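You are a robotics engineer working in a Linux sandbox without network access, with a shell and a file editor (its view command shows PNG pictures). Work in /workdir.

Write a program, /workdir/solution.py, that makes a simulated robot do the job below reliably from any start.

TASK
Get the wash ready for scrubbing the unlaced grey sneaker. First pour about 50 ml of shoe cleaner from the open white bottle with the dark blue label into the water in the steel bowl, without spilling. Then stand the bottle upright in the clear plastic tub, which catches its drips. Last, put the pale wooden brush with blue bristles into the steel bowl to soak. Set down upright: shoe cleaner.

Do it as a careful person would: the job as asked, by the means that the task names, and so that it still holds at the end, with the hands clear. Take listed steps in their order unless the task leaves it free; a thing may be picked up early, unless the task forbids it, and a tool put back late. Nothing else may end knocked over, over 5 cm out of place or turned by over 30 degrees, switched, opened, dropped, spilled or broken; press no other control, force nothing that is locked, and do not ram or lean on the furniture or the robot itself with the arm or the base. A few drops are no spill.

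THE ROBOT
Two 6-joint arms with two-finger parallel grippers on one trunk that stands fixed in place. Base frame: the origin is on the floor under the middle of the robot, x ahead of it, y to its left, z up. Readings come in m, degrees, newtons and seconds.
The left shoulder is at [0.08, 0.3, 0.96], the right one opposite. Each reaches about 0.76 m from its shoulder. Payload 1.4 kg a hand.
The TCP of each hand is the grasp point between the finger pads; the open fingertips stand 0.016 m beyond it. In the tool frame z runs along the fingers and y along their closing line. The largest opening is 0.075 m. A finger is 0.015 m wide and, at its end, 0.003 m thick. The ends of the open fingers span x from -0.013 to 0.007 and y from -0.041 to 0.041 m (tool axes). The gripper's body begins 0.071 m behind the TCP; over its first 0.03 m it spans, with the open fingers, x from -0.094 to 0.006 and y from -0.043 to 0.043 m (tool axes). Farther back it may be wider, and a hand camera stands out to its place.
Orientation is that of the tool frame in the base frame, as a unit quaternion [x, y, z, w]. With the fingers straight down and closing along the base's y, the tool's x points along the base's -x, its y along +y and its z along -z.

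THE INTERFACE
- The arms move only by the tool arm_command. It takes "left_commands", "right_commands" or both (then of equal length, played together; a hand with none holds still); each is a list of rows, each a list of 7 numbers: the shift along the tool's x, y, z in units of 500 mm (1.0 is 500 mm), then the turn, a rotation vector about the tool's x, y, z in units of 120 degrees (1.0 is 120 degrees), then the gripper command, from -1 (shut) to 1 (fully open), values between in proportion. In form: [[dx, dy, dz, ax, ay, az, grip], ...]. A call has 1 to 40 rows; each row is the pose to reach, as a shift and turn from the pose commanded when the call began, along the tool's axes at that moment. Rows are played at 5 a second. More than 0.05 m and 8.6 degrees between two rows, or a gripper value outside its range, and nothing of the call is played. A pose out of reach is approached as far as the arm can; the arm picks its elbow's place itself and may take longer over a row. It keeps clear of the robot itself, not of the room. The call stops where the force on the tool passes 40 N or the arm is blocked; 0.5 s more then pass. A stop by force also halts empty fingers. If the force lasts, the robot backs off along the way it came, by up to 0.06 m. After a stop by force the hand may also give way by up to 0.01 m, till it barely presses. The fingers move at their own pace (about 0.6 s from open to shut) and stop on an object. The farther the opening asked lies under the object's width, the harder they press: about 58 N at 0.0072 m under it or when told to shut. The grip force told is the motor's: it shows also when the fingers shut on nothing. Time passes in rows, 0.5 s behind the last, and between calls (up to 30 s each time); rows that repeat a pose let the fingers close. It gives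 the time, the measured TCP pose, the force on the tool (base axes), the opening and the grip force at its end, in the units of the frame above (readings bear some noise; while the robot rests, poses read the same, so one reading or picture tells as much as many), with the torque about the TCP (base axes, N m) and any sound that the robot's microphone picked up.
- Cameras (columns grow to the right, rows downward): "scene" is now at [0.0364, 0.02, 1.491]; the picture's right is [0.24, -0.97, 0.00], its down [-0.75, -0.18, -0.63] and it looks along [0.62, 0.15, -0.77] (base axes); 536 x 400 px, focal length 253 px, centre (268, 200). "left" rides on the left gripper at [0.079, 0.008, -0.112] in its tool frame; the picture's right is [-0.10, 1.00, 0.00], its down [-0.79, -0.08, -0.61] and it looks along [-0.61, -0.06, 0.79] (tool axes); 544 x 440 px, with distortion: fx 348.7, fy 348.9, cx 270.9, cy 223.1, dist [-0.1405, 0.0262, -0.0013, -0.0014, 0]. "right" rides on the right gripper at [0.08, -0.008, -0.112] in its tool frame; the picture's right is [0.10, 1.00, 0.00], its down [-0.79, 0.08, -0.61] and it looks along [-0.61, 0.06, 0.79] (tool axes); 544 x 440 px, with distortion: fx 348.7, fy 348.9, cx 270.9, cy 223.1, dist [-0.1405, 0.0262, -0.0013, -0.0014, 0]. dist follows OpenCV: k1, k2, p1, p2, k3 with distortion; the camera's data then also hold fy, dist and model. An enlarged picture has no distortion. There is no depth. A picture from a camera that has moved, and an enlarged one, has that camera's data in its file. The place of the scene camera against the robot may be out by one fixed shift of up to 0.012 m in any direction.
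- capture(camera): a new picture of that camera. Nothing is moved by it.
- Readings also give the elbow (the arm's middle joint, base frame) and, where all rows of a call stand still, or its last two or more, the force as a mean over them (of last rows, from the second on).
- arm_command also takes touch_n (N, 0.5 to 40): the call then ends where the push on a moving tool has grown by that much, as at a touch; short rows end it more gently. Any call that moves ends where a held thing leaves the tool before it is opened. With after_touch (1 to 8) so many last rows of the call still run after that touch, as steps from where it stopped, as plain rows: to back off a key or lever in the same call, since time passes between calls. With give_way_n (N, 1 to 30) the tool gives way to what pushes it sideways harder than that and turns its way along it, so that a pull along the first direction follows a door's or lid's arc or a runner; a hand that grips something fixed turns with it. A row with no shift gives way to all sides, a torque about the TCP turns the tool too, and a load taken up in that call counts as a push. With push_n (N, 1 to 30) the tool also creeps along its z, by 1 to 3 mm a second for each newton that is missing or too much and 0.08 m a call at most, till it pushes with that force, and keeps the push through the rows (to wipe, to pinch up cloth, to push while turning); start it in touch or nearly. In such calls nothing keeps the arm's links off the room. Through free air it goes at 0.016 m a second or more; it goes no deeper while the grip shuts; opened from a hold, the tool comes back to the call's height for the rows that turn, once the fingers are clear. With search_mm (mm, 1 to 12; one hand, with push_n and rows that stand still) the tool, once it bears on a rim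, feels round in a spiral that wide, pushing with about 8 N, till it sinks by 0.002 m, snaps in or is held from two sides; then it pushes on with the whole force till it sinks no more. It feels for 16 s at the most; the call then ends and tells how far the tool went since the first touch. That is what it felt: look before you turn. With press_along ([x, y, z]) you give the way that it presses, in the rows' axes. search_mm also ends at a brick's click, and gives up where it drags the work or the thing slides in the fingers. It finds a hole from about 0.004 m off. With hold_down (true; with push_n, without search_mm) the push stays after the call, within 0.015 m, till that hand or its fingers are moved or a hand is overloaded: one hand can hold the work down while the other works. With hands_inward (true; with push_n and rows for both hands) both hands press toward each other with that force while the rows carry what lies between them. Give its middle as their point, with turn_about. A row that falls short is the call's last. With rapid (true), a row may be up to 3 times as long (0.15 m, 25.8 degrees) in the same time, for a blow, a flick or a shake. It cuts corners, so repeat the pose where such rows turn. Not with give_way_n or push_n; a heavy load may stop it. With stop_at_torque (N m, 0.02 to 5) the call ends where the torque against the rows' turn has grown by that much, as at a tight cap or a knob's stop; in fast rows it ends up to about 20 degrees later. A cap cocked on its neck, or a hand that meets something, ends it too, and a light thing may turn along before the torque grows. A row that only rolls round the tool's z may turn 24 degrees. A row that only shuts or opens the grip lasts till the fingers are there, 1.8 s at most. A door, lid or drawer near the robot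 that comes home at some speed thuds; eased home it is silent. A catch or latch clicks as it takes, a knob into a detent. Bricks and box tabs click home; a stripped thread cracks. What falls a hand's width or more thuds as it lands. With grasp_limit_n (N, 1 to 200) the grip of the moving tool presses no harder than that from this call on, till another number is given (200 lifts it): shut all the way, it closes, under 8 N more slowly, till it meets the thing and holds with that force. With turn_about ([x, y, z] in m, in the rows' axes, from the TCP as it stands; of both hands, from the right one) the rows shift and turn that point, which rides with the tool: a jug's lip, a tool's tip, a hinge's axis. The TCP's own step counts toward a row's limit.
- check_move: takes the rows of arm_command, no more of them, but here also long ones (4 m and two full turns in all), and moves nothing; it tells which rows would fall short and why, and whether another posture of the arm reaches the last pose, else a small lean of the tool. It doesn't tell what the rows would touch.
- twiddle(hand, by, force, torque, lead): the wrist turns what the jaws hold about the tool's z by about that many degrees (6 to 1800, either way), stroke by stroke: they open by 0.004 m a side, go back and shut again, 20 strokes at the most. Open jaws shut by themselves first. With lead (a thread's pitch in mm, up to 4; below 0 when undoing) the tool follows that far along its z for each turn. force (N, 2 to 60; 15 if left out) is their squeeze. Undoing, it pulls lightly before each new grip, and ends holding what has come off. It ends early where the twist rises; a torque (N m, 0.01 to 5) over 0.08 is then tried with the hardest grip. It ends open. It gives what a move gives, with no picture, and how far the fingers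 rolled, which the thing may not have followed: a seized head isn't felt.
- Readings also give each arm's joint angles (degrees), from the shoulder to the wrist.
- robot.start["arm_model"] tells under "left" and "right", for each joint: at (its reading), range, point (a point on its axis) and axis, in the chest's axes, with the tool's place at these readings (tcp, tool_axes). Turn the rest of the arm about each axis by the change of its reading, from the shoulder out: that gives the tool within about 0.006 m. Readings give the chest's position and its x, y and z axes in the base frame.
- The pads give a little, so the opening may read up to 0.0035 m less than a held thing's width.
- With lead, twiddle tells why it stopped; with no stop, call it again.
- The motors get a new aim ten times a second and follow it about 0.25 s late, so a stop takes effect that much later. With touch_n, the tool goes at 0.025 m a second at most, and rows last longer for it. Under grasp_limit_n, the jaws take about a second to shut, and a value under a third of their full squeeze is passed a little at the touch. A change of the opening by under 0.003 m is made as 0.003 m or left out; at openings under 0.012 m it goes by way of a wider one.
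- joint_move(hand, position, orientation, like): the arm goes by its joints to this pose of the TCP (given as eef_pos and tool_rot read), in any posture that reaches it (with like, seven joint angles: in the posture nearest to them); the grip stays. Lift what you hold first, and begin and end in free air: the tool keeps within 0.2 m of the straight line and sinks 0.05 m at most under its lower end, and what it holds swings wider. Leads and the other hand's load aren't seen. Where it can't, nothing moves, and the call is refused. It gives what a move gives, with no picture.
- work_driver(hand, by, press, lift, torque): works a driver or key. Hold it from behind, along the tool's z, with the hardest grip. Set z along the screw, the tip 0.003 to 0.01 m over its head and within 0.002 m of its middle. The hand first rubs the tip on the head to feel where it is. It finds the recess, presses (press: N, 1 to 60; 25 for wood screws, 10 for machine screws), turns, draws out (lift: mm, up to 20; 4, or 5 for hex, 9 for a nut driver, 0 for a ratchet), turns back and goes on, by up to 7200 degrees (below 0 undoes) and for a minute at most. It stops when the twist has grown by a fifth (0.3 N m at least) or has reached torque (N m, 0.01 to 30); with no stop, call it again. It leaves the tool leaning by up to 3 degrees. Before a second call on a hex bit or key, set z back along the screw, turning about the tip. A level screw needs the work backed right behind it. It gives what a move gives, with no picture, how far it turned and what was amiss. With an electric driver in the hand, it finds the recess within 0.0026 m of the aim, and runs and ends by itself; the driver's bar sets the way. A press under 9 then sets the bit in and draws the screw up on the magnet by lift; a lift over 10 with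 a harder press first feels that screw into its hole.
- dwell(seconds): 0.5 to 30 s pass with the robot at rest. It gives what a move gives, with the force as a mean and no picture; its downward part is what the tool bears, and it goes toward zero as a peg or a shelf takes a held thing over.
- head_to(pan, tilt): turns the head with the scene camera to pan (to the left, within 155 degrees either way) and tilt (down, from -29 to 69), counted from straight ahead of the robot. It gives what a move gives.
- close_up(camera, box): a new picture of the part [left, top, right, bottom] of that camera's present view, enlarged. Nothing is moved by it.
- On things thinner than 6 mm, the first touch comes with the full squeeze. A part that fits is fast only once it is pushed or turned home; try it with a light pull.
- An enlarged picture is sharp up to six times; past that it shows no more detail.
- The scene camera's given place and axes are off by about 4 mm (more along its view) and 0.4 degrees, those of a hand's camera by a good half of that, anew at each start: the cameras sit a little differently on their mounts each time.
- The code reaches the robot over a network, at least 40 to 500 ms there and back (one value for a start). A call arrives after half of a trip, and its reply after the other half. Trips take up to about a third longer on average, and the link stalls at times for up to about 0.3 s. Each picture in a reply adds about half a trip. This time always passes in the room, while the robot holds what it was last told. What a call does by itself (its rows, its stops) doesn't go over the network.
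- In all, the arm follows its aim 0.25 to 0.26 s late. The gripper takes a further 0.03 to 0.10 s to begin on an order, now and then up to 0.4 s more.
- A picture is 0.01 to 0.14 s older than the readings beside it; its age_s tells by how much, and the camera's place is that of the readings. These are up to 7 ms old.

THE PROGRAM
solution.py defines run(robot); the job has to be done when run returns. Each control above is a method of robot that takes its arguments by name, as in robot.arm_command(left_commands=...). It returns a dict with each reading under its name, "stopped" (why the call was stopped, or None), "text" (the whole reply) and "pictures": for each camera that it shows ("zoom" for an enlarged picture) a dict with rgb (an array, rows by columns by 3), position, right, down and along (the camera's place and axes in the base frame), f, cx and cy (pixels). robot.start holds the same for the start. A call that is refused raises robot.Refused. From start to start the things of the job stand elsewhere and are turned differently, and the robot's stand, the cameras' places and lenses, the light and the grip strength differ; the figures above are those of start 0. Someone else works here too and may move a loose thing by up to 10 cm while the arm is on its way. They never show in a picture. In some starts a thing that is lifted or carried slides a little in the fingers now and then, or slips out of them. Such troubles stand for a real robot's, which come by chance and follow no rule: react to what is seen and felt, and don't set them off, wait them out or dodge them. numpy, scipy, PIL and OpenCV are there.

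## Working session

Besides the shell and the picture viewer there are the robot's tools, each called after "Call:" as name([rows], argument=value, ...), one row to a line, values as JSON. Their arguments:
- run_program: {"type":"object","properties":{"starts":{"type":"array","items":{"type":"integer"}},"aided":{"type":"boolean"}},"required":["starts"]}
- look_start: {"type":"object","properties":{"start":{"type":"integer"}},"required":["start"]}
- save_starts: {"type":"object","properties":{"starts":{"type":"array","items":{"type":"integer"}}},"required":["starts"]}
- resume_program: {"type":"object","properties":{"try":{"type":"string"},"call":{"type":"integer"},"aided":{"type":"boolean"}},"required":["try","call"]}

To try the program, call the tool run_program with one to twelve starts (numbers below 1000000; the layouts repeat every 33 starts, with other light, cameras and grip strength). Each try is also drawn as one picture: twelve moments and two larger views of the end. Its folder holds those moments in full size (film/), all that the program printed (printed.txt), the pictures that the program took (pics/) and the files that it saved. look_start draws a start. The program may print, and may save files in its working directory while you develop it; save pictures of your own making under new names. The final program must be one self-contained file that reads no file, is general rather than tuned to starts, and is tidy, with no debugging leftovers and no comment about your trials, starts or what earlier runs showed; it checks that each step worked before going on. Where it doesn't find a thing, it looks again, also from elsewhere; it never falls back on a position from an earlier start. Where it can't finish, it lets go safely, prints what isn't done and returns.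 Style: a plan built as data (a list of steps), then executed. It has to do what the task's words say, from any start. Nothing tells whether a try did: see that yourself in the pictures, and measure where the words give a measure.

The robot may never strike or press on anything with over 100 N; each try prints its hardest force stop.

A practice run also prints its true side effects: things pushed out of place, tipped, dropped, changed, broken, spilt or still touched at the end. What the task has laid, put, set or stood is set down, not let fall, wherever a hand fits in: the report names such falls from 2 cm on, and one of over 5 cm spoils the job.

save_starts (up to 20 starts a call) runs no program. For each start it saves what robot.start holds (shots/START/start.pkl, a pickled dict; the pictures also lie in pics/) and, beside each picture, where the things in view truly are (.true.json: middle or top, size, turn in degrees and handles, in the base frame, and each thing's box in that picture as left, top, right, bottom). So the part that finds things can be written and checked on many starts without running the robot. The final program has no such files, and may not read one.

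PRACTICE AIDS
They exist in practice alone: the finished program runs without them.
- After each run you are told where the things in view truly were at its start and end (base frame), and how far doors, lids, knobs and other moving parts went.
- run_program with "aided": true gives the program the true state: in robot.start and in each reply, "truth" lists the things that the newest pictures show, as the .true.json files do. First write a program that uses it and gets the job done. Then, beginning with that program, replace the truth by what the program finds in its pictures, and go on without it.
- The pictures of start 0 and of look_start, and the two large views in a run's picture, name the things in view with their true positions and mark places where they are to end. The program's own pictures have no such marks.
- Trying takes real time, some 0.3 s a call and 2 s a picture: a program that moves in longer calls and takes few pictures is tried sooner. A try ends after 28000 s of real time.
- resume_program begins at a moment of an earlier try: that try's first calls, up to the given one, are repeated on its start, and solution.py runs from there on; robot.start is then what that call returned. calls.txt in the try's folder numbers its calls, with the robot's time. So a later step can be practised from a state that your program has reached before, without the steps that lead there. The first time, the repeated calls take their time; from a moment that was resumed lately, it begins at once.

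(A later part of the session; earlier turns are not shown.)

```bash
cd /workdir && cat src/b_vision.py
```

```text
# ---------------------------------------------------------------- pictures

TABLE = 0.75
PALE, BLUE, LIGHT = np.eye(3)


def ramp(values, low, high):
    return np.clip((values - low) / (high - low), 0.0, 1.0)


class Picture:
    """A picture as three shades against the table's wood: paleness (not red), blueness and light.

    shift and rot correct the camera's given place.
    """

    def __init__(self, data, shift, rot=np.eye(3)):
        self.eye = rot @ data["position"] + shift
        self.axes = unit(np.array([data["right"], data["down"], data["along"]])) @ rot.T
        self.focal = np.array([data["f"], data.get("fy", data["f"])])
        self.centre = np.array([data["cx"], data["cy"]])
        self.dist = data.get("dist", [0.0] * 5)
        smooth = cv2.GaussianBlur(np.asarray(data["rgb"], np.float32), (0, 0), 0.8)
        red, green, blue = cv2.split(np.log(smooth + 8.0))
        self.shades = cv2.merge([green - red, blue - green, green])
        wood = (np.abs(red - green - 0.42) < 0.18) & (np.abs(green - blue - 0.28) < 0.2)
        self.shades -= np.median(self.shades[wood], 0) if wood.any() else np.float32([-0.42, -0.28, 4.6])

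    def project(self, points):
        x, y, z = np.moveaxis((points - self.eye) @ self.axes.T, -1, 0)
        x, y = np.clip([x, y] / np.maximum(z, 1e-3), -3.0, 3.0)
        k1, k2, p1, p2, _ = self.dist
        r = x * x + y * y
        grown = 1.0 + r * (k1 + r * k2)
        bent = [x * grown + 2 * p1 * x * y + p2 * (r + 2 * x * x), y * grown + p1 * (r + 2 * y * y) + 2 * p2 * x * y]
        return np.stack(bent, -1) * self.focal + self.centre

    def shows(self, pixels):
        return ((pixels > 2) & (pixels < np.array(self.shades.shape[1::-1]) - 3)).all(-1)

    def sample(self, pixels):
        return cv2.remap(self.shades, np.float32(pixels), None, cv2.INTER_LINEAR, borderMode=cv2.BORDER_REPLICATE)

    def normals(self, edges):
        """Pixels of edge points, and the normals there toward the richer side."""
        pixels = self.project(edges)
        along = unit(pixels[:, 1] - pixels[:, 0])
        return pixels[:, 0], np.c_[along[:, 1], -along[:, 0]]


def curve(points, mix, kept=slice(None)):
    """Edge points along a line that has more of a mix of shades on its left.

    Each row holds a point, a point just farther along the line, and the mix.
    """
    further = points + 1e-4 * unit(np.gradient(points, axis=0))
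    return np.stack([points, further, np.broadcast_to(mix, points.shape)], 1)[kept]


def arc(radius, height, middle, half, count):
    return radius * heading(np.linspace(middle - half, middle + half, count)) + height * UP


def rounded_box(length, width, corner, height):
    """Anticlockwise outline of a rectangle with round corners, in even steps."""
    corners = [heading(np.linspace(0, 90, 8) + 90 * i) * corner
               + [x * (length / 2 - corner), y * (width / 2 - corner), height]
               for i, (x, y) in enumerate([(1, 1), (-1, 1), (-1, -1), (1, -1)])]
    line = np.vstack(corners + [corners[0][:1]])
    run = np.r_[0.0, np.cumsum(np.linalg.norm(np.diff(line, axis=0), axis=1))]
    return np.stack([np.interp(np.linspace(0, run[-1], 70, endpoint=False), run, axis) for axis in line.T], 1)


def best_shift(picture, pixels, normals, mixes, reach):
    """The shift of a whole outline, in pixels, that puts most of it on edges."""
    seen = picture.shows(pixels)
    if not seen.any():
        return np.zeros(2)
    pixels, normals, mixes = pixels[seen], normals[seen], mixes[seen]
    steps = np.arange(-reach, reach + 1.0, 2.0)
    shifts = np.stack(np.meshgrid(steps, steps), -1).reshape(-1, 1, 2)
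    rise = ((picture.sample(pixels + shifts + 3 * normals) - picture.sample(pixels + shifts - 3 * normals)) * mixes).sum(-1)
    score = np.clip(rise / 0.25, -0.3, 1.0).mean(1) - 0.05 * (shifts[:, 0] ** 2).sum(1) / reach ** 2
    return shifts[np.argmax(score), 0]


def nearest_edges(picture, pixels, normals, mixes, reach):
    """For each point, how far along its normal the strongest edge lies, and whether there is one."""
    steps = np.arange(-reach - 1.0, reach + 1.01, 0.5)
    profile = (picture.sample(pixels[:, None] + steps[:, None] * normals[:, None]) * mixes[:, None]).sum(-1)
    rise, steps = profile[:, 4:] - profile[:, :-4], steps[2:-2]
    best = np.argmax(rise[:, 1:-1] * (1.0 - 0.4 * (steps[1:-1] / reach) ** 2), 1) + 1
    before, peak, after = (rise[np.arange(len(best)), best + k] for k in (-1, 0, 1))
    offsets = steps[best] + 0.25 * np.clip((before - after) / np.minimum(before - 2 * peak + after, -1e-9), -1, 1)
    return offsets, (peak > 0.025) & (peak >= np.maximum(before, after))


def fit_edges(picture, placed, mixes, doubt, search=0, reaches=(8, 5, 3)):
    """Find the parameters that lay a model's edges on those of the picture.

    placed(x) gives the edge points for parameters x, whose prior is 0 with covariance doubt.
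    With search, the outline is first shifted as a whole by up to so many pixels.
    Returns x, its covariance, and for each point whether it is in view and whether it fits.
    """
    root = np.linalg.cholesky(doubt)
    state = np.zeros(len(root))
    for reach in [None] * bool(search) + list(reaches):
        pixels, normals = picture.normals(placed(root @ state))
        seen = picture.shows(pixels)
        if reach is None:
            offsets, found = normals @ best_shift(picture, pixels, normals, mixes, search), True
            scales = [10.0 * search]
        else:
            offsets, found = nearest_edges(picture, pixels, normals, mixes, reach)
            scales = np.geomspace(reach, max(1.0, reach / 5.0), 6)
        slopes = np.stack([((picture.project(placed(root @ (state + nudge))[:, 0]) - pixels) * normals).sum(1) / 0.01
                           for nudge in 0.01 * np.eye(len(state))], 1)
        change = np.zeros(len(state))
        for scale in scales:
            weights = (seen & found) / (1.0 + ((offsets - slopes @ change) / scale) ** 2) ** 2 / 6.0
            information = slopes.T @ (weights[:, None] * slopes) + np.eye(len(state))
            change = np.linalg.solve(information, slopes.T @ (weights * offsets) - state)
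        state += change
    fits = seen & found & (np.abs(offsets - slopes @ change) < 1.5)
    return root @ state, root @ np.linalg.solve(information, root.T), seen, fits


# ---------------------------------------------------------------- the things

CELL = 0.003
GRID = np.stack(np.meshgrid(np.arange(0.2, 1.0, CELL), np.arange(-0.52, 0.45, CELL), [TABLE], indexing="ij"), -1)[:, :, 0]
PATCH = np.stack(np.meshgrid(*[np.arange(-40, 41) * CELL] * 2, indexing="ij"), -1)


def from_above(picture, height):
    """The three shades over the table's grid, for what lies at this height above it."""
    pixels = picture.project(GRID + height * UP)
    return cv2.split(picture.sample(pixels) * np.float32(picture.shows(pixels))[..., None])


def mean_over(values, region):
    """Mean of a map over a region of PATCH round each cell."""
    return cv2.filter2D(np.float32(values), -1, np.float32(region / region.sum()))


class Thing:
    """Something of known shape on the table. foot is the middle of its underside."""

    name, height, span, yaws = "", 0.0, 0.0, [0.0]
    balls = np.zeros((0, 4))

    def __init__(self):
        self.foot, self.yaw = None, 0.0

    def outline(self, eye):
        """Edges in the thing's own frame, as seen from a point of that frame."""
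        raise NotImplementedError

    def likeness(self, picture):
        """For each of yaws, how much each cell of the grid looks like the thing."""
        raise NotImplementedError

    def distance(self, points):
        """Distance of points from the thing's surface."""
        raise NotImplementedError

    def edges(self, eye, foot, rot, screens):
        """Edge points about the foot in base axes that no screen hides, their mixes, and their share of all."""
        edges = self.outline(rot.T @ (eye - foot))
        shown = in_sight(eye, edges[:, 0] @ rot.T + foot, screens)
        return edges[shown, :2] @ rot.T, edges[shown, 2], shown.mean()

    def candidates(self, picture, count=3):
        scores = np.array(self.likeness(picture))
        for _ in range(count):
            yaw, *cell = np.unravel_index(np.argmax(scores), scores.shape)
            foot = GRID[tuple(cell)]
            yield foot, self.yaws[yaw]
            scores[:, np.linalg.norm(GRID - foot, axis=-1) < 0.04] = -1.0

    def fit(self, picture, foot, yaw, screens, search=40, height_doubt=0.003):
        """Foot and yaw refined on a picture; None unless enough of the outline is seen and agrees."""
        doubt = np.diag([0.02, 0.02, height_doubt, 0.15 if len(self.yaws) > 1 else 1e-6]) ** 2
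        for search, reaches in ((search, (12, 8, 5)), (0, (5, 3, 3))):
            edges, mixes, shown = self.edges(picture.eye, foot, yawed(yaw), screens)
            if shown < 0.25:
                return None
            x, _, seen, fits = fit_edges(picture, lambda x: edges @ turn(x[3] * UP).T + foot + x[:3],
                                         mixes, doubt, search, reaches)
            foot, yaw = foot + x[:3], yaw + np.degrees(x[3])
        return (foot, yaw) if fits.sum() > 0.55 * seen.sum() and shown * fits.mean() > 0.22 else None


class Bottle(Thing):
    name, height, span = "shoe cleaner bottle", 0.188, 0.24
    radius, neck_radius, label = 0.0313, 0.0124, (0.017, 0.1167)
    profile = np.array([[0.008, 0.0313], [0.134, 0.0313], [0.140, 0.030], [0.150, 0.0243], [0.160, 0.0174]])
    balls = np.array([[0.0, 0.0, height, 0.031] for height in np.linspace(0.03, 0.128, 6)] + [[0.0, 0.0, 0.174, 0.016]]
                     + [[*(0.024 * heading(angle) + 0.007 * UP), 0.008] for angle in range(0, 360, 45)])
    weight, centre = 2.5, 0.07 * UP

    def outline(self, eye):
        towards, distance = azimuth(eye), np.hypot(*eye[:2])
        white, navy = 0.7 * PALE + 0.3 * LIGHT, 0.5 * (PALE + BLUE)
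        heights = np.r_[np.linspace(0.02, 0.11, 22), np.linspace(0.12, 0.156, 10)]
        radii = np.interp(heights, *self.profile.T)
        grazing = (radii - np.gradient(radii, heights) * (heights - eye[2])) / distance
        flank = np.degrees(np.arccos(np.clip(grazing, -0.8, 0.8)))
        mix = np.where(heights[:, None] < self.label[1], navy, white)
        parts = [curve(arc(self.radius, self.label[1], towards, 62, 24), 0.5 * (LIGHT - BLUE)),
                 curve(arc(self.radius, self.label[0], towards, 62, 20), 0.5 * (BLUE - LIGHT)),
                 curve(arc(self.neck_radius, self.height, towards + 180, 70, 8), np.sign(eye[2] - self.height) * white)]
        for side in (1, -1):
            body = radii[:, None] * heading(towards + side * flank) + heights[:, None] * UP
            neck = self.neck_radius * heading(towards + side * 88.0) + np.linspace(0.174, 0.185, 4)[:, None] * UP
            parts += [curve(body, side * mix, np.abs(grazing) < 0.8), curve(neck, side * white)]
        return np.vstack(parts)

    def likeness(self, picture):
        reach = np.linalg.norm(PATCH, axis=-1)
        pale, blue, _ = np.moveaxis([from_above(picture, height) for height in (0.02, 0.04, 0.06)], 1, 0)
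        navy = (ramp(blue, 0.4, 0.65) * ramp(pale, 0.15, 0.3)).mean(0)
        pale, _, light = np.moveaxis([from_above(picture, height) for height in (0.11, 0.13)], 1, 0)
        white = (ramp(pale, 0.15, 0.3) * ramp(light, 0.1, 0.5)).mean(0)
        return [mean_over(navy, reach < 0.028) * mean_over(white, reach < 0.022)]

    def distance(self, points):
        out, up = np.linalg.norm((points - self.foot)[:, :2], axis=1), points[:, 2] - self.foot[2]
        return np.minimum(solid(out - self.radius, up - 0.148), solid(out - 0.016, up - self.height))


class Bowl(Thing):
    name, height, span, radius = "steel bowl", 0.085, 0.24, 0.0954
    wall = np.array([[0.04, 0.002], [0.051, 0.009], [0.062, 0.02], [0.075, 0.04], [0.084, 0.057], [0.094, 0.085]])

    def outline(self, eye):
        return curve(arc(self.radius, self.height, 0.0, 178.0, 90), PALE)

    def likeness(self, picture):
        reach = np.linalg.norm(PATCH, axis=-1)
        pale, _, light = from_above(picture, self.height)
        grey = ramp(pale, 0.15, 0.3) * ramp(light, -0.2, 0.1)
        return [mean_over(grey, np.abs(reach - 0.075) < 0.016) - mean_over(grey, np.abs(reach - 0.106) < 0.008)]

    def radius_at(self, height):
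        return np.interp(height, self.wall[:, 1], self.wall[:, 0])

    def distance(self, points):
        out, up = np.linalg.norm((points - self.foot)[:, :2], axis=1), points[:, 2] - self.foot[2]
        heights = np.linspace(self.wall[0, 1], self.height, 30)
        return np.hypot(out[:, None] - self.radius_at(heights), up[:, None] - heights).min(1) - 0.002

    def water(self, picture, foot, screens):
        """Millilitres of water, from where its edge meets the far wall; None if that is not seen."""
        rim = curve(arc(1.0, 0.0, azimuth(foot - picture.eye), 105.0, 150), PALE + BLUE)

        def edge(x):
            return rim[:, :2] * self.radius_at(0.04 + x[0]) + foot + (0.04 + x[0]) * UP

        rim = rim[in_sight(picture.eye, edge([0.0])[:, 0], screens)]
        if len(rim) < 30:
            return None
        x, _, _, fits = fit_edges(picture, edge, rim[:, 2], np.array([[0.01 ** 2]]), 0, (20, 12, 8, 5, 3, 3))
        heights = np.linspace(0.0, 0.04 + x[0], 200)
        return 1e6 * np.pi * np.mean(self.radius_at(heights) ** 2) * heights[-1] if fits.mean() > 0.4 else None


class Tub(Thing):
    name, height, span, yaws = "plastic tub", 0.041, 0.2, np.arange(0.0, 180.0, 10.0)
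    length, width, flange = 0.142, 0.112, 0.0114

    def outline(self, eye):
        mix = 0.7 * PALE + 0.3 * LIGHT
        inner = rounded_box(self.length - 2 * self.flange, self.width - 2 * self.flange, 0.0163, self.height)
        return np.vstack([curve(rounded_box(self.length, self.width, 0.022, self.height), mix), curve(inner, -mix)])

    def likeness(self, picture):
        pale = ramp(from_above(picture, self.height)[0], 0.0, 0.3)
        scores = []
        for yaw in self.yaws:
            out = box_distance(PATCH, yaw, self.length - 0.04, self.width - 0.04) - 0.02
            flange, outside, inside = (mean_over(pale, np.abs(out - at) < 0.005) for at in (-0.005, 0.009, -0.02))
            scores.append(flange - np.maximum(outside, inside))
        return scores

    def distance(self, points):
        return solid(box_distance(points - self.foot, self.yaw, self.length, self.width),
                     points[:, 2] - self.foot[2] - self.height)


class Brush(Thing):
    name, height, span, yaws = "brush", 0.044, 0.17, np.arange(0.0, 180.0, 10.0)
    length, width, block = 0.098, 0.041, 0.018
    balls = np.array([[x, 0.0, 0.022, 0.022] for x in (-0.028, 0.0, 0.028)]
                     + [[x, y, z, 0.007] for x, y, z in product((-0.042, 0.042), (-0.0135, 0.0135), (0.007, 0.037))])
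    weight, centre = 0.5, 0.03 * UP

    def outline(self, eye):
        top = rounded_box(self.length, self.width, 0.008, self.height - 0.001)
        facing = (np.cross(np.gradient(top, axis=0), UP) * (eye - top)).sum(1) > 0.0
        mix = 0.5 * (LIGHT - BLUE)
        return np.vstack([curve(top, mix, ~facing), curve(top - (self.block - 0.002) * UP, mix, facing)])

    def likeness(self, picture):
        pale, blue, light = from_above(picture, self.height - 0.004)
        wood = ramp(-blue, 0.1, 0.22) * ramp(light, 0.15, 0.4) * ramp(-pale, -0.36, -0.28)
        _, blue, light = from_above(picture, 0.005)
        bristles = mean_over(ramp(blue, 0.5, 0.8) * ramp(-light, 0.0, 0.4), np.linalg.norm(PATCH, axis=-1) < 0.06)
        outs = [box_distance(PATCH, yaw, self.length, self.width) for yaw in self.yaws]
        return [(mean_over(wood, out < 0.0) - mean_over(wood, np.abs(out - 0.014) < 0.008))
                * (0.3 + 0.7 * ramp(bristles, 0.0, 0.02)) for out in outs]

    distance = Tub.distance
```

```bash
cd /workdir && cat src/c_arm.py
```

```text
# ---------------------------------------------------------------- the arms

JOINTS = [0, 1, 3, 4, 5, 6]
SHOULDER, ELBOW, ROLL = np.eye(6)[[1, 2, 5]]
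ROLL_AXIS = np.array([-0.044, 0.0, 0.0])
MOTOR_GIVE = 1.0 / np.array([80.0, 80.0, 80.0, 10.0, 10.0, 10.0])    # rad per N m
LINK_GIVE = np.array([0.002, 0.002, 0.002, 0.008, 0.008, 0.008])     # rad per N m
FRICTION = np.radians([0.2, 0.75, 0.55, 0.6, 0.15, 0.15])            # half dead band
OFFSET_DOUBT = np.r_[np.radians([1.0, 1.5, 1.0, 1.3, 1.6, 2.2]), 0.008, 0.008, 0.004]
OFFSET_DRIFT = np.r_[np.radians([0.12, 0.15, 0.15, 0.3, 0.3, 0.3]), 0.0005, 0.0005, 0.0005]
STRAIGHTEST_ELBOW = np.radians(24.0)
WIDEST = 0.075

# The hand as balls (x, y, z, radius) in tool axes; a finger's y counts from its pad.
FINGER = np.array([[0.0, 0.002, 0.008, 0.009], [-0.006, 0.003, -0.008, 0.012], [-0.01, 0.006, -0.027, 0.016],
                   [0.0, 0.011, -0.052, 0.015], [-0.028, 0.011, -0.05, 0.015], [-0.054, 0.011, -0.058, 0.014],
                   [-0.078, 0.011, -0.064, 0.014]])
PALM = np.array([[x, y, -0.088, 0.021] for x, y in product((-0.012, -0.044, -0.076), (-0.027, 0.0, 0.027))]
                + [[-0.044, 0.0, -0.115, 0.04], [-0.044, 0.0, -0.15, 0.038]])
CAMERA = np.array([[0.02, 0.0, -0.115, 0.01], [0.038, 0.0, -0.117, 0.01], [0.056, 0.0, -0.119, 0.01],
                   [0.088, 0.0, -0.122, 0.022]])

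Hold = namedtuple("Hold", "thing foot rot width")    # a thing's pose in tool axes, and the fingers' opening


class Link:
    """The robot's controls, with the newest readings kept."""

    def __init__(self, robot):
        self.robot = robot
        self.readings = robot.start

    def call(self, control, **arguments):
        try:
            reply = getattr(self.robot, control)(**arguments)
        except self.robot.Refused as refusal:
            raise Trouble(f"{control} was refused: {refusal}") from refusal
        if "time" in reply:
            self.readings = reply
        return reply


class Arm:
    """One soft arm.

    Three sets of joint angles are told apart: those commanded, those the motors read
    (behind the command by friction and load), and those of the links (off the readings by
    flex and by offsets that the hand's camera measures). Poses given and returned are the links'.
    """

    def __init__(self, link, side):
        self.link, self.side = link, side
        start = link.robot.start
        model, chest = start["arm_model"][side], np.array(start["chest position"])
        self.home = np.radians(model["at"])[JOINTS]
        self.limits = np.radians(model["range"])[JOINTS] + np.radians([3.0, -3.0])
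        self.limits[2, 0] = STRAIGHTEST_ELBOW
        self.pivots = np.array(model["point"])[JOINTS] + chest
        self.axes = unit(np.array(model["axis"])[JOINTS])
        self.home_tcp = np.array(model["tcp"]) + chest
        self.home_rot = Rotation.from_matrix(np.array(model["tool_axes"]).T).as_matrix()
        self.base = at_height(self.pivots[0], 0.0)
        self.command, self.grip, self.hold = self.home.copy(), 1.0, None
        self.adrift = self.among_things = False
        self.offsets = np.zeros(9)    # of each joint, then of the base against the scene camera
        self.offset_doubt = np.diag(OFFSET_DOUBT ** 2)
        self.lag = np.r_[0.0, FRICTION, np.zeros(6)]    # load in N, each joint's friction, each joint's bias
        self.lag_doubt = np.diag(np.r_[0.0, 0.25 * FRICTION, 0.5 * FRICTION] ** 2)

    # readings

    def read(self, name):
        return self.link.readings[f"{self.side}_{name}"]

    @property
    def motors(self):
        return np.radians(self.read("joint angles"))[JOINTS]

    @property
    def joints(self):
        return self.motors + self.offsets[:6] + LINK_GIVE * self.lag[0] * self.levers(self.motors)

    @property
    def pose(self):
        return self.chain(self.joints)[:2]

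    @property
    def gripping(self):
        return self.hold is not None and self.read("width") > self.hold.width - 0.012

    # shape

    def chain(self, joints):
        """TCP, tool axes, joint points and joint axes at these angles."""
        rot, shift = np.eye(3), self.offsets[6:]
        pivots, axes = np.empty((6, 3)), np.empty((6, 3))
        for i in range(6):
            pivots[i], axes[i] = rot @ self.pivots[i] + shift, rot @ self.axes[i]
            rot = rot @ turn(self.axes[i] * (joints[i] - self.home[i]))
            shift = pivots[i] - rot @ self.pivots[i]
        return rot @ self.home_tcp + shift, rot @ self.home_rot, pivots, axes

    def solve(self, tcp, rot, joints=None):
        """Link angles for a pose, near the given ones; None if out of reach."""
        joints, worst = self.home if joints is None else joints, np.inf
        for count in range(30):
            now, now_rot, pivots, axes = self.chain(joints)
            miss = np.r_[tcp - now, 0.3 * cv2.Rodrigues(rot @ now_rot.T)[0].ravel()]
            if np.linalg.norm(miss) < 1e-4:
                return joints
            if count > 6 and np.linalg.norm(miss) > 0.97 * worst:
                break
            worst = np.linalg.norm(miss)
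            jacobian = np.vstack([np.cross(axes, now - pivots).T, 0.3 * axes.T])
            step = jacobian.T @ np.linalg.solve(jacobian @ jacobian.T + 1e-6 * np.eye(6), miss)
            joints = np.clip(joints + step * min(1.0, 0.5 / np.abs(step).max()), *self.limits.T)
        return None

    def bearing(self, point):
        """Azimuth of a point from this arm's base."""
        return azimuth(point - self.base)

    def balls(self, joints, opening=WIDEST, camera=True):
        """The hand and forearm as balls in the base frame."""
        tcp, rot, pivots, _ = self.chain(joints)
        finger = FINGER + [0.0, opening / 2, 0.0, 0.0]
        hand = np.vstack([finger, finger * [1, -1, 1, 1], PALM] + [CAMERA] * camera)
        links = np.vstack([np.linspace(pivots[2], pivots[3], 6), pivots[4]])
        return np.vstack([placed_balls(hand, tcp, rot), np.c_[links, np.full(7, 0.05)]])

    def held_pose(self, joints, hold=None):
        """Foot and axes of a held thing."""
        hold, (tcp, rot) = hold or self.hold, self.chain(joints)[:2]
        return tcp + rot @ hold.foot, rot @ hold.rot

    def clearance(self, path, things, hold=None, opening=WIDEST):
        """The least gap along a path between the arm, with what it holds, and the things or the table."""
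        balls = np.vstack([self.balls(joints, hold.width if hold else opening) for joints in path])
        gap = (balls[:, 2] - balls[:, 3]).min() - TABLE
        if hold:
            balls = np.vstack([balls] + [placed_balls(hold.thing.balls, *self.held_pose(j, hold)) for j in path])
        return min([gap] + [(thing.distance(balls[:, :3]) - balls[:, 3]).min() for thing in things])

    def path_through(self, poses, joints=None, step=0.015):
        """Link angles along straight lines through poses, from the first of them; None if out of reach."""
        path = [self.solve(*poses[0], joints)]
        for (begin, begin_rot), (end, end_rot) in zip(poses, poses[1:]):
            spin = turn_between(begin_rot, end_rot)
            for part in eased(int(1.3 * max(np.linalg.norm(end - begin), 0.25 * np.linalg.norm(spin)) / step) + 2):
                if path[-1] is None:
                    return None
                path.append(self.solve(begin + (end - begin) * part, turn(spin * part) @ begin_rot, path[-1]))
        return None if path[-1] is None else path

    # the motors' lag

    def levers(self, joints):
        """Torque on each joint of one newton of load."""
        if self.hold is None:
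            return np.zeros(6)
        tcp, rot, pivots, axes = self.chain(joints)
        centre = tcp + rot @ (self.hold.foot + self.hold.rot @ self.hold.thing.centre)
        return (np.cross(centre - pivots, -UP) * axes).sum(1)

    def expect_load(self, weight, doubt=0.0):
        self.lag[0] = weight
        self.lag_doubt[0, :] = self.lag_doubt[:, 0] = 0.0
        self.lag_doubt[0, 0] = doubt ** 2

    def lag_terms(self, motors, ways):
        return np.c_[MOTOR_GIVE * self.levers(motors), -np.diag(ways), np.eye(6)]

    def resting(self, motors):
        """The command that bears the load at these angles and strains against nothing else."""
        return motors - self.lag_terms(motors, np.zeros(6)) @ self.lag

    def learn_lag(self, terms, seen):
        """Kalman update of the lag from the joints that have just moved."""
        moved = np.diag(terms[:, 1:7]) != 0
        terms, seen = terms[moved], seen[moved]
        self.lag_doubt[7:, 7:] += np.diag((0.15 * FRICTION) ** 2)
        noise = np.diag((0.12 * FRICTION[moved] + 0.001) ** 2)
        gain = self.lag_doubt @ terms.T @ np.linalg.inv(terms @ self.lag_doubt @ terms.T + noise)
        self.lag += gain @ (seen - terms @ self.lag)
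        self.lag_doubt -= gain @ terms @ self.lag_doubt

    # moving

    def send(self, commands):
        """Play commanded joint angles as rows."""
        steps, last = [], self.command
        for command in commands:
            (a, rot_a), (b, rot_b) = self.chain(last)[:2], self.chain(command)[:2]
            parts = 1 + int(max(np.linalg.norm(b - a) / 0.046, np.linalg.norm(turn_between(rot_a, rot_b)) / 0.14))
            steps += [last + (command - last) * (k + 1) / parts for k in range(parts)]
            last = command
        for chunk in np.array_split(np.array(steps), (len(steps) + 39) // 40):
            origin, frame = self.chain(self.command)[:2]
            rows = []
            for command in chunk:
                tcp, rot = self.chain(command)[:2]
                rows.append([*map(float, frame.T @ (tcp - origin) / 0.5),
                             *map(float, frame.T @ turn_between(frame, rot) / np.radians(120.0)), self.grip])
            stopped = self.link.call("arm_command", **{f"{self.side}_commands": rows})["stopped"]
            self.command = chunk[-1]
            if stopped:
                self.command, self.adrift = self.motors, True
                raise Trouble(f"the {self.side} arm was stopped: {stopped}")

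    def follow(self, path, free=True):
        """Go through link angles, leading each motor by its expected lag.

        The last row drops the lead for friction, so that the joints rest without strain.
        Only a move through free air teaches anything about the lag.
        """
        commands, ways, turning = [], np.zeros(6), self.motors
        for joints in path:
            motors = joints - self.offsets[:6] - LINK_GIVE * self.lag[0] * self.levers(joints)
            going = np.abs(motors - turning) > 0.001
            ways = np.where(going, np.sign(motors - turning), ways)
            turning = np.where(going, motors, turning)
            terms = self.lag_terms(motors, ways)
            commands.append(motors - terms @ self.lag)
        self.send(commands + [commands[-1]] * 2 + [self.resting(motors)])
        if free:
            self.learn_lag(terms, self.motors - commands[-1])

    def move(self, *poses, speed=0.12, free=True):
        """Go along straight lines through poses."""
        joints = np.clip(self.joints, *self.limits.T)
        path = self.path_through([self.chain(joints)[:2], *poses], joints, speed / 5.0)
        if path is None:
            raise Trouble(f"the {self.side} arm cannot reach there")
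        self.follow(path[1:], free)

    def settle(self, tcp, rot, within, speed=0.06):
        """Go to a pose, and correct while the hand has come to rest too far from it."""
        for _ in range(3):
            if np.linalg.norm(self.pose[0] - tcp) > within:
                self.move((tcp, rot), speed=speed)

    def travel(self, goal, things):
        """Swing the empty hand to link angles, raising the shoulder as far as the things in between need."""
        start = self.joints
        parts = eased(int(np.abs(goal - start).max() / 0.075) + 4)
        paths = [[start + (goal - start) * part - SHOULDER * lift * np.sin(np.pi * part) for part in parts]
                 for lift in np.radians([0.0, 6.0, 12.0, 20.0, 30.0])]
        self.follow(max(paths, key=lambda path: min(self.clearance(path, things), 0.05)))

    def resume(self):
        """After a stop the commanded pose is unknown; an absolute move on the spot fixes it."""
        self.command, self.adrift = np.clip(self.resting(self.motors), *self.limits.T), False
        tcp, rot = self.chain(self.command)[:2]
        self.link.call("joint_move", hand=self.side, position=list(map(float, tcp - self.offsets[6:])),
                       orientation=list(map(float, Rotation.from_matrix(rot).as_quat())), like=self.read("joint angles"))

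    def set_opening(self, opening):
        self.grip = float(2.0 * opening / WIDEST - 1.0)
        self.send([self.command] * 5)

    def release(self, opening=WIDEST):
        """Hand the load over to what it stands on, and open."""
        self.expect_load(0.0)
        self.send(np.linspace(self.command, self.resting(self.motors), 6)[1:])
        self.hold = None
        self.set_opening(opening)
```

```bash
cd /workdir && cat src/d_eyes.py src/e_plan.py
```

```text
# ---------------------------------------------------------------- seeing

WORK_AREA, WORK_SPAN = np.array([0.57, -0.02, TABLE + 0.05]), 0.74


class Eyes:
    """Keeps the places of the things, and the arms' offsets, in step with the cameras."""

    def __init__(self, link, arms, things):
        self.link, self.arms, self.things = link, arms, things
        self.view, self.raised = None, 0.0
        self.bare = np.zeros(GRID.shape[:2], bool)

    @property
    def standing(self):
        """The things that have been found and are in no hand."""
        held = [arm.hold.thing for arm in self.arms if arm.hold]
        return [thing for thing in self.things if thing.foot is not None and thing not in held]

    def screens(self, thing, looking=None):
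        """Balls for all that may hide a thing."""
        balls = [arm.balls(arm.joints, arm.read("width"), arm is not looking) for arm in self.arms]
        balls += [placed_balls(arm.hold.thing.balls, *arm.held_pose(arm.joints))
                  for arm in self.arms if arm.hold and arm.hold.thing is not thing]
        balls += [placed_balls(other.balls, other.foot, yawed(other.yaw)) for other in self.standing if other is not thing]
        return np.vstack(balls)

    # the scene camera

    def face(self, pan):
        self.link.call("head_to", pan=pan, tilt=50.0)
        self.view = Picture(self.link.call("capture", camera="scene")["pictures"]["scene"], np.zeros(3))

    def zoom(self, centre, span):
        """An enlarged picture, span metres high, round a point."""
        centre, size = centre - self.raised * UP, np.array(self.view.shades.shape[1::-1], float)
        half = size / 2 * min(1.0, self.view.focal[1] * span / ((centre - self.view.eye) @ self.view.axes[2]) / size[1])
        middle = np.clip(self.view.project(centre), half, size - half)
        reply = self.link.call("close_up", camera="scene", box=list(map(float, [*(middle - half), *(middle + half)])))
        return Picture(reply["pictures"]["zoom"], self.raised * UP)

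    def close_look(self, thing, foot):
        return self.zoom(foot + thing.height / 2 * UP, thing.span)

    def calibrate(self, ruler):
        """Correct the scene camera's height from how large a thing of known size looks."""
        for foot, yaw in ruler.candidates(self.zoom(WORK_AREA, WORK_SPAN)):
            found = ruler.fit(self.close_look(ruler, foot), foot, yaw, self.screens(ruler), height_doubt=0.02)
            if found:
                self.raised += TABLE - found[0][2]
                return

    def locate(self, thing, picture):
        """Search a picture for a thing, and measure the likely places in close-ups."""
        for foot, yaw in thing.candidates(picture):
            found = thing.fit(self.close_look(thing, foot), foot, yaw, self.screens(thing))
            if found:
                thing.foot, thing.yaw = at_height(found[0], TABLE), found[1]
                return True
        return False

    def survey(self, things):
        """Look whether things are still where they were, and find those that are not; returns the latter.

        A thing that should show but does not is left without a place.
        """
        wide, changed = self.zoom(WORK_AREA, WORK_SPAN), []
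        pale, blue, light = from_above(wide, 0.0)
        self.bare |= (np.abs(pale) < 0.13) & (np.abs(blue) < 0.15) & (np.abs(light) < 0.6) & wide.shows(wide.project(GRID))
        for thing in things:
            foot, yaw, screens = thing.foot, thing.yaw, self.screens(thing)
            found = foot is not None and thing.fit(wide, foot, yaw, screens, search=16)
            if found and apart(found[0], foot) < 0.007 and abs(found[1] - yaw) < 6.0:
                continue
            if not self.locate(thing, wide) and foot is not None and thing.edges(wide.eye, foot, yawed(yaw), screens)[2] > 0.6:
                thing.foot = None
            if foot is None or thing.foot is None or apart(thing.foot, foot) > 0.007:
                changed.append(thing)
        return changed

    def water(self, bowl):
        """Millilitres in the bowl, or None if they cannot be read where the bowl should be."""
        picture, screens = self.zoom(bowl.foot + 0.06 * UP, 0.21), self.screens(bowl)
        found = bowl.fit(picture, bowl.foot, 0.0, screens, height_doubt=0.02)
        return bowl.water(picture, found[0], screens) if found and apart(found[0], bowl.foot) < 0.015 else None

    # the hands' cameras

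    def through_hand(self, arm):
        tcp, rot = arm.pose
        rot = rot @ Rotation.from_quat(arm.read("tool_rot")).as_matrix().T
        return Picture(self.link.call("capture", camera=arm.side)["pictures"][arm.side], tcp - rot @ arm.read("eef_pos"), rot)

    def sight(self, arm, target):
        """Correct the arm's offsets, and the target's place, from all the things that its camera shows."""
        picture, things, joints, (seen_from, seen_rot) = self.through_hand(arm), self.standing, arm.joints, arm.pose
        parts = [thing.edges(picture.eye, thing.foot, yawed(thing.yaw), self.screens(thing, arm)) for thing in things]
        edges, mixes = np.vstack([part[0] for part in parts]), np.vstack([part[1] for part in parts])
        owner = np.repeat(np.arange(len(things)), [len(part[0]) for part in parts])
        points, swing = edges + np.array([thing.foot for thing in things])[owner, None], np.cross(UP, edges)
        doubt = np.diag(np.r_[OFFSET_DRIFT, [0.002, 0.002, 0.001, 0.015] * len(things)] ** 2)
        doubt[:9, :9] += arm.offset_doubt

        def placed(x):
            tcp, rot = arm.chain(joints + x[:6])[:2]
            slack = x[9:].reshape(-1, 4)[owner, None]
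            return (points + slack[..., :3] + slack[..., 3:] * swing - tcp - x[6:9]) @ rot @ seen_rot.T + seen_from

        x, known, seen, fits = fit_edges(picture, placed, mixes, doubt, 60, (16, 12, 8, 5, 3, 3))
        own = owner == things.index(target)
        if fits[own].sum() < max(20, 0.4 * seen[own].sum()) or x @ np.linalg.solve(doubt, x) > 50.0:
            raise Trouble(f"the {target.name} is not where it was")
        arm.offsets, arm.offset_doubt = arm.offsets + x[:9], known[:9, :9]
        slack = x[9:].reshape(-1, 4)[things.index(target)]
        target.foot, target.yaw = target.foot + slack[:3], target.yaw + np.degrees(slack[3])

    def sight_held(self, arm):
        """Measure how a held thing has slid and pivoted between the pads."""
        picture, hold, (tcp, rot) = self.through_hand(arm), arm.hold, arm.pose
        foot, held_rot = arm.held_pose(arm.joints)
        edges, mixes, _ = hold.thing.edges(picture.eye, foot, held_rot, self.screens(hold.thing, arm))
        points = (edges + foot - tcp) @ rot
        doubt = np.diag([0.008, 0.002, 0.005, 0.02, 0.1, 0.02]) ** 2
        x, _, seen, fits = fit_edges(picture, lambda x: (points @ turn(x[3:]).T + x[:3]) @ rot.T + tcp,
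                                     mixes, doubt, 60, (24, 16, 12, 8, 5, 3, 3))
        if fits.sum() > max(15, 0.4 * seen.sum()):
            arm.hold = hold._replace(foot=turn(x[3:]) @ hold.foot + x[:3], rot=turn(x[3:]) @ hold.rot)


# ---------------------------------------------------------------- choosing poses

Grasp = namedtuple("Grasp", "arm point rot width")    # point: the TCP from the thing's foot, in base axes
ROOMY, TIGHT = 0.02, 0.004                            # gaps to other things: ample, and the least allowed
FIRST_ROLL, LAST_ROLL = 45.0, 112.0                   # degrees of wrist roll between which the pour takes place


def choose(options, gap_of, least=TIGHT):
    """Of (cost, option) pairs the one with most room for its cost, or None; costs count as lost gap."""
    best, best_score = None, -np.inf
    for cost, option in sorted(options, key=lambda pair: pair[0]):
        if ROOMY - cost <= best_score:
            break
        gap = gap_of(option)
        if gap >= least and min(gap, ROOMY) - cost > best_score:
            best, best_score = option, min(gap, ROOMY) - cost
    return best


def gap_along(arm, poses, things, hold=None, opening=WIDEST):
    """The least gap on straight lines through poses; minus infinity if they are out of reach."""
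    path = arm.path_through(poses, step=0.04)
    return -np.inf if path is None else arm.clearance(path, things, hold, opening)


def raised(arm, pose, by, spare=0.05):
    """A pose higher up, drawn in toward the arm's base until the elbow has some bend to spare."""
    for drawn in np.arange(0.0, 0.1, 0.003):
        tcp = pose[0] + by * UP - drawn * heading(arm.bearing(pose[0]))
        joints = arm.solve(tcp, pose[1])
        if joints is not None and joints @ ELBOW > STRAIGHTEST_ELBOW + spare:
            return tcp, pose[1]
    return pose[0] + by * UP, pose[1]


def way_out(arm, pose):
    """From a grasp, the poses that take the open fingers off the thing and then well clear of it."""
    near, far = ((pose[0] - back * pose[1][:, 2], pose[1]) for back in (0.07, 0.12))
    return [raised(arm, near, 0.0), raised(arm, far, 0.05)]


def grasp_pose(grasp, thing):
    return thing.foot + grasp.point, grasp.rot


def hold_at(pose, thing, width):
    """How a thing lies in a hand that shuts on it at this pose: centred, and square to the pads."""
    tcp, rot = pose
    across, up = np.array([0.0, 1.0, 0.0]), unit(rot[2] * [1.0, 0.0, 1.0])
    ahead = np.cross(across, up)
    foot = ((thing.foot - tcp) @ rot @ ahead) * ahead + (thing.foot - tcp)[2] * up
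    return Hold(thing, foot, np.c_[ahead, across, up], width)


def grasp_gap(grasp, thing, others):
    """Room for the open hand to come in to a grasp."""
    pose = grasp_pose(grasp, thing)
    if grasp.arm.solve(*pose) is None:
        return -np.inf
    return gap_along(grasp.arm, [pose, *way_out(grasp.arm, pose)], others)


def standing_pose(arm, hold, foot, swing):
    """The hand's pose that has a held thing upright at a place, the fingers swung from the arm's bearing."""
    rot = yawed(arm.bearing(foot) + swing) @ hold.rot.T
    return foot - rot @ hold.foot, rot


def set_down_pose(arm, hold, foot, others):
    """A pose for standing a held thing at a place, with room to come down and to back away; or None."""
    def gap(pose):
        if arm.solve(pose[0] + 0.05 * UP, pose[1]) is None:
            return -np.inf
        return min(gap_along(arm, [pose, raised(arm, pose, 0.06)], others, hold),
                   gap_along(arm, [pose, *way_out(arm, pose)], others))

    swings = (0, -10, 10, -20, 20, -35, 35)
    return choose([(2e-4 * abs(swing), standing_pose(arm, hold, foot, swing)) for swing in swings], gap)


def body_grasp(arm, bottle, others):
    """A side grasp for pouring, low enough in pitch for the stream to miss the fingers; or None."""
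    grips = [(22.0, 0.108, 0.0), (17.0, 0.114, 0.003), (12.0, 0.12, 0.007)]
    options = [(cost + 2e-4 * abs(swing), Grasp(arm, height * UP, tool_axes(arm.bearing(bottle.foot) + swing, pitch), 0.061))
               for (pitch, height, cost), swing in product(grips, (0, -10, 10, -20, 20, -30, 30))]
    return choose(options, lambda grasp: grasp_gap(grasp, bottle, others))


def neck_grasp(arms, bottle, others):
    """A grasp of the neck, which reaches farther and keeps the hand above the other things; or None."""
    options = []
    for arm, pitch, short, swing in product(arms, (28, 20, 14, 10, 5, 0), (-0.003, 0.004, 0.009), (0, -15, 15)):
        rot = tool_axes(arm.bearing(bottle.foot) + swing, pitch)
        point = 0.177 * UP - short * at_height(rot[:, 2], 0.0)
        options.append((2e-4 * (28 - pitch + abs(swing)) + 0.5 * (short + 0.003), Grasp(arm, point, rot, 0.026)))
    return choose(options, lambda grasp: grasp_gap(grasp, bottle, others))


def brush_grasp(arms, brush, others, bowl=None):
    """A grasp across the brush's block; given a bowl, one from which that hand can lay it in. Or None."""
    def gap(grasp):
        room = grasp_gap(grasp, brush, others)
        if bowl is None or room < TIGHT:
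            return room
        pose = soaking_pose(grasp.arm, hold_at(grasp_pose(grasp, brush), brush, grasp.width), bowl, others)
        return min(room, soaking_gap(grasp.arm, pose, others)) if pose else -np.inf

    options = []
    for arm, end, pitch, lean, skew in product(arms, (0, 180), range(90, 30, -10), (0, -10, 10, -20, 20), (0, -12, 12)):
        rot = tool_axes(brush.yaw + end + skew, pitch, lean)
        cost = 5e-5 * abs(pitch - 70) + 3e-4 * abs(lean) + 4e-4 * abs(skew) + 0.025 * apart(arm.base, (bowl or brush).foot)
        options.append((cost, Grasp(arm, (brush.height - 0.008) * UP, rot, brush.width)))
    return choose(options, gap)


def carrying_poses(arm, goal, others):
    """The way for a held thing to a pose, no higher than the things in between need; or None."""
    now = raised(arm, arm.pose, 0.0, 0.0)
    options = [(0.08 * by, [now, raised(arm, now, by), raised(arm, goal, max(0.0, now[0][2] + by - goal[0][2]), 0.0), goal])
               for by in (0.0, 0.02, 0.04, 0.065, 0.09)]
    return choose(options, lambda poses: gap_along(arm, poses, others, arm.hold), least=-0.01)


def free_places(bare, thing, others):
    """Places on bare table with room for a thing."""
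    room = cv2.distanceTransform(cv2.medianBlur(np.uint8(bare), 3), cv2.DIST_L2, 5) * CELL
    reach = (np.linalg.norm(thing.balls[:, :2], axis=1) + thing.balls[:, 3]).max()
    places = GRID[::5, ::5][room[::5, ::5] > reach + 0.008]
    for other in others:
        places = places[other.distance(places + 0.7 * other.height * UP) > reach + 0.03]
    return places


def rolled(pose, degrees):
    """A pose after rolling the wrist alone, to the left."""
    rot = pose[1] @ yawed(-degrees)
    return pose[0] + pose[1] @ ROLL_AXIS - rot @ ROLL_AXIS, rot


def pouring_poses(arm, hold, bowl, others):
    """The way from upright beside the bowl to where rolling the wrist alone pours into it; or None."""
    def gap(poses):
        rolls = np.linspace(0.0, LAST_ROLL - FIRST_ROLL, 4)[1:]
        return gap_along(arm, poses + [rolled(poses[-1], roll) for roll in rolls], others, hold)

    mouth = hold.foot + hold.thing.height * hold.rot[:, 2]
    options = []
    for swing, short, higher in product((0, -10, 10, -20, 20), (0.0, 0.015, 0.03), (0.0, 0.01, 0.022)):
        towards = arm.bearing(bowl.foot) + swing
        rot, left = tool_axes(towards, 0.0, -90.0), heading(towards + 90.0)
        aim = bowl.foot + (0.175 + higher) * UP - 0.018 * left - short * heading(towards)
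        leaning = rolled((aim - rot @ mouth, rot), FIRST_ROLL - 90.0)
        upright = raised(arm, standing_pose(arm, hold, at_height(aim - 0.11 * left, TABLE), 0.0), 0.11)
        options.append((2e-4 * abs(swing) + 0.3 * short + 0.6 * higher, [upright, raised(arm, leaning, 0.025), leaning]))
    return choose(options, gap)


def soaking_gap(arm, pose, others):
    """Room for the hand to come down into the bowl and to leave it."""
    if arm.solve(*pose) is None:
        return -np.inf
    return gap_along(arm, [pose, raised(arm, pose, 0.09)], others, opening=0.06)


def soaking_pose(arm, hold, bowl, others):
    """A pose that has the held brush all but resting in the bowl, as level as the reach allows; or None."""
    level_pitch = np.degrees(np.arctan2(-hold.rot[2, 2], -hold.rot[0, 2]))
    bearing, heights, options = arm.bearing(bowl.foot), np.arange(0.06, -0.02, -0.002), []
    for steeper, short in product((0, 10, -10, 20, -20), (0.0, 0.008)):
        for swing in (0, -25, 25):
            rot = tool_axes(bearing + swing, level_pitch + steeper)
            balls = placed_balls(hold.thing.balls, np.zeros(3), rot @ hold.rot)
            foot = bowl.foot - short * heading(bearing) - at_height(balls[:, :3].mean(0), 0.0)
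            points = (balls[:, :3] + foot + heights[:, None, None] * UP).reshape(-1, 3)
            gaps = np.minimum(bowl.distance(points), points[:, 2] - TABLE).reshape(len(heights), -1) - balls[:, 3]
            height = heights[np.argmax(gaps.min(1) < 0.004)]
            cost = 1e-4 * abs(swing) + 3e-4 * abs(steeper) + 0.4 * short
            options.append((cost, (foot + height * UP - rot @ hold.foot, rot)))
    return choose(options, lambda pose: soaking_gap(arm, pose, others))
```

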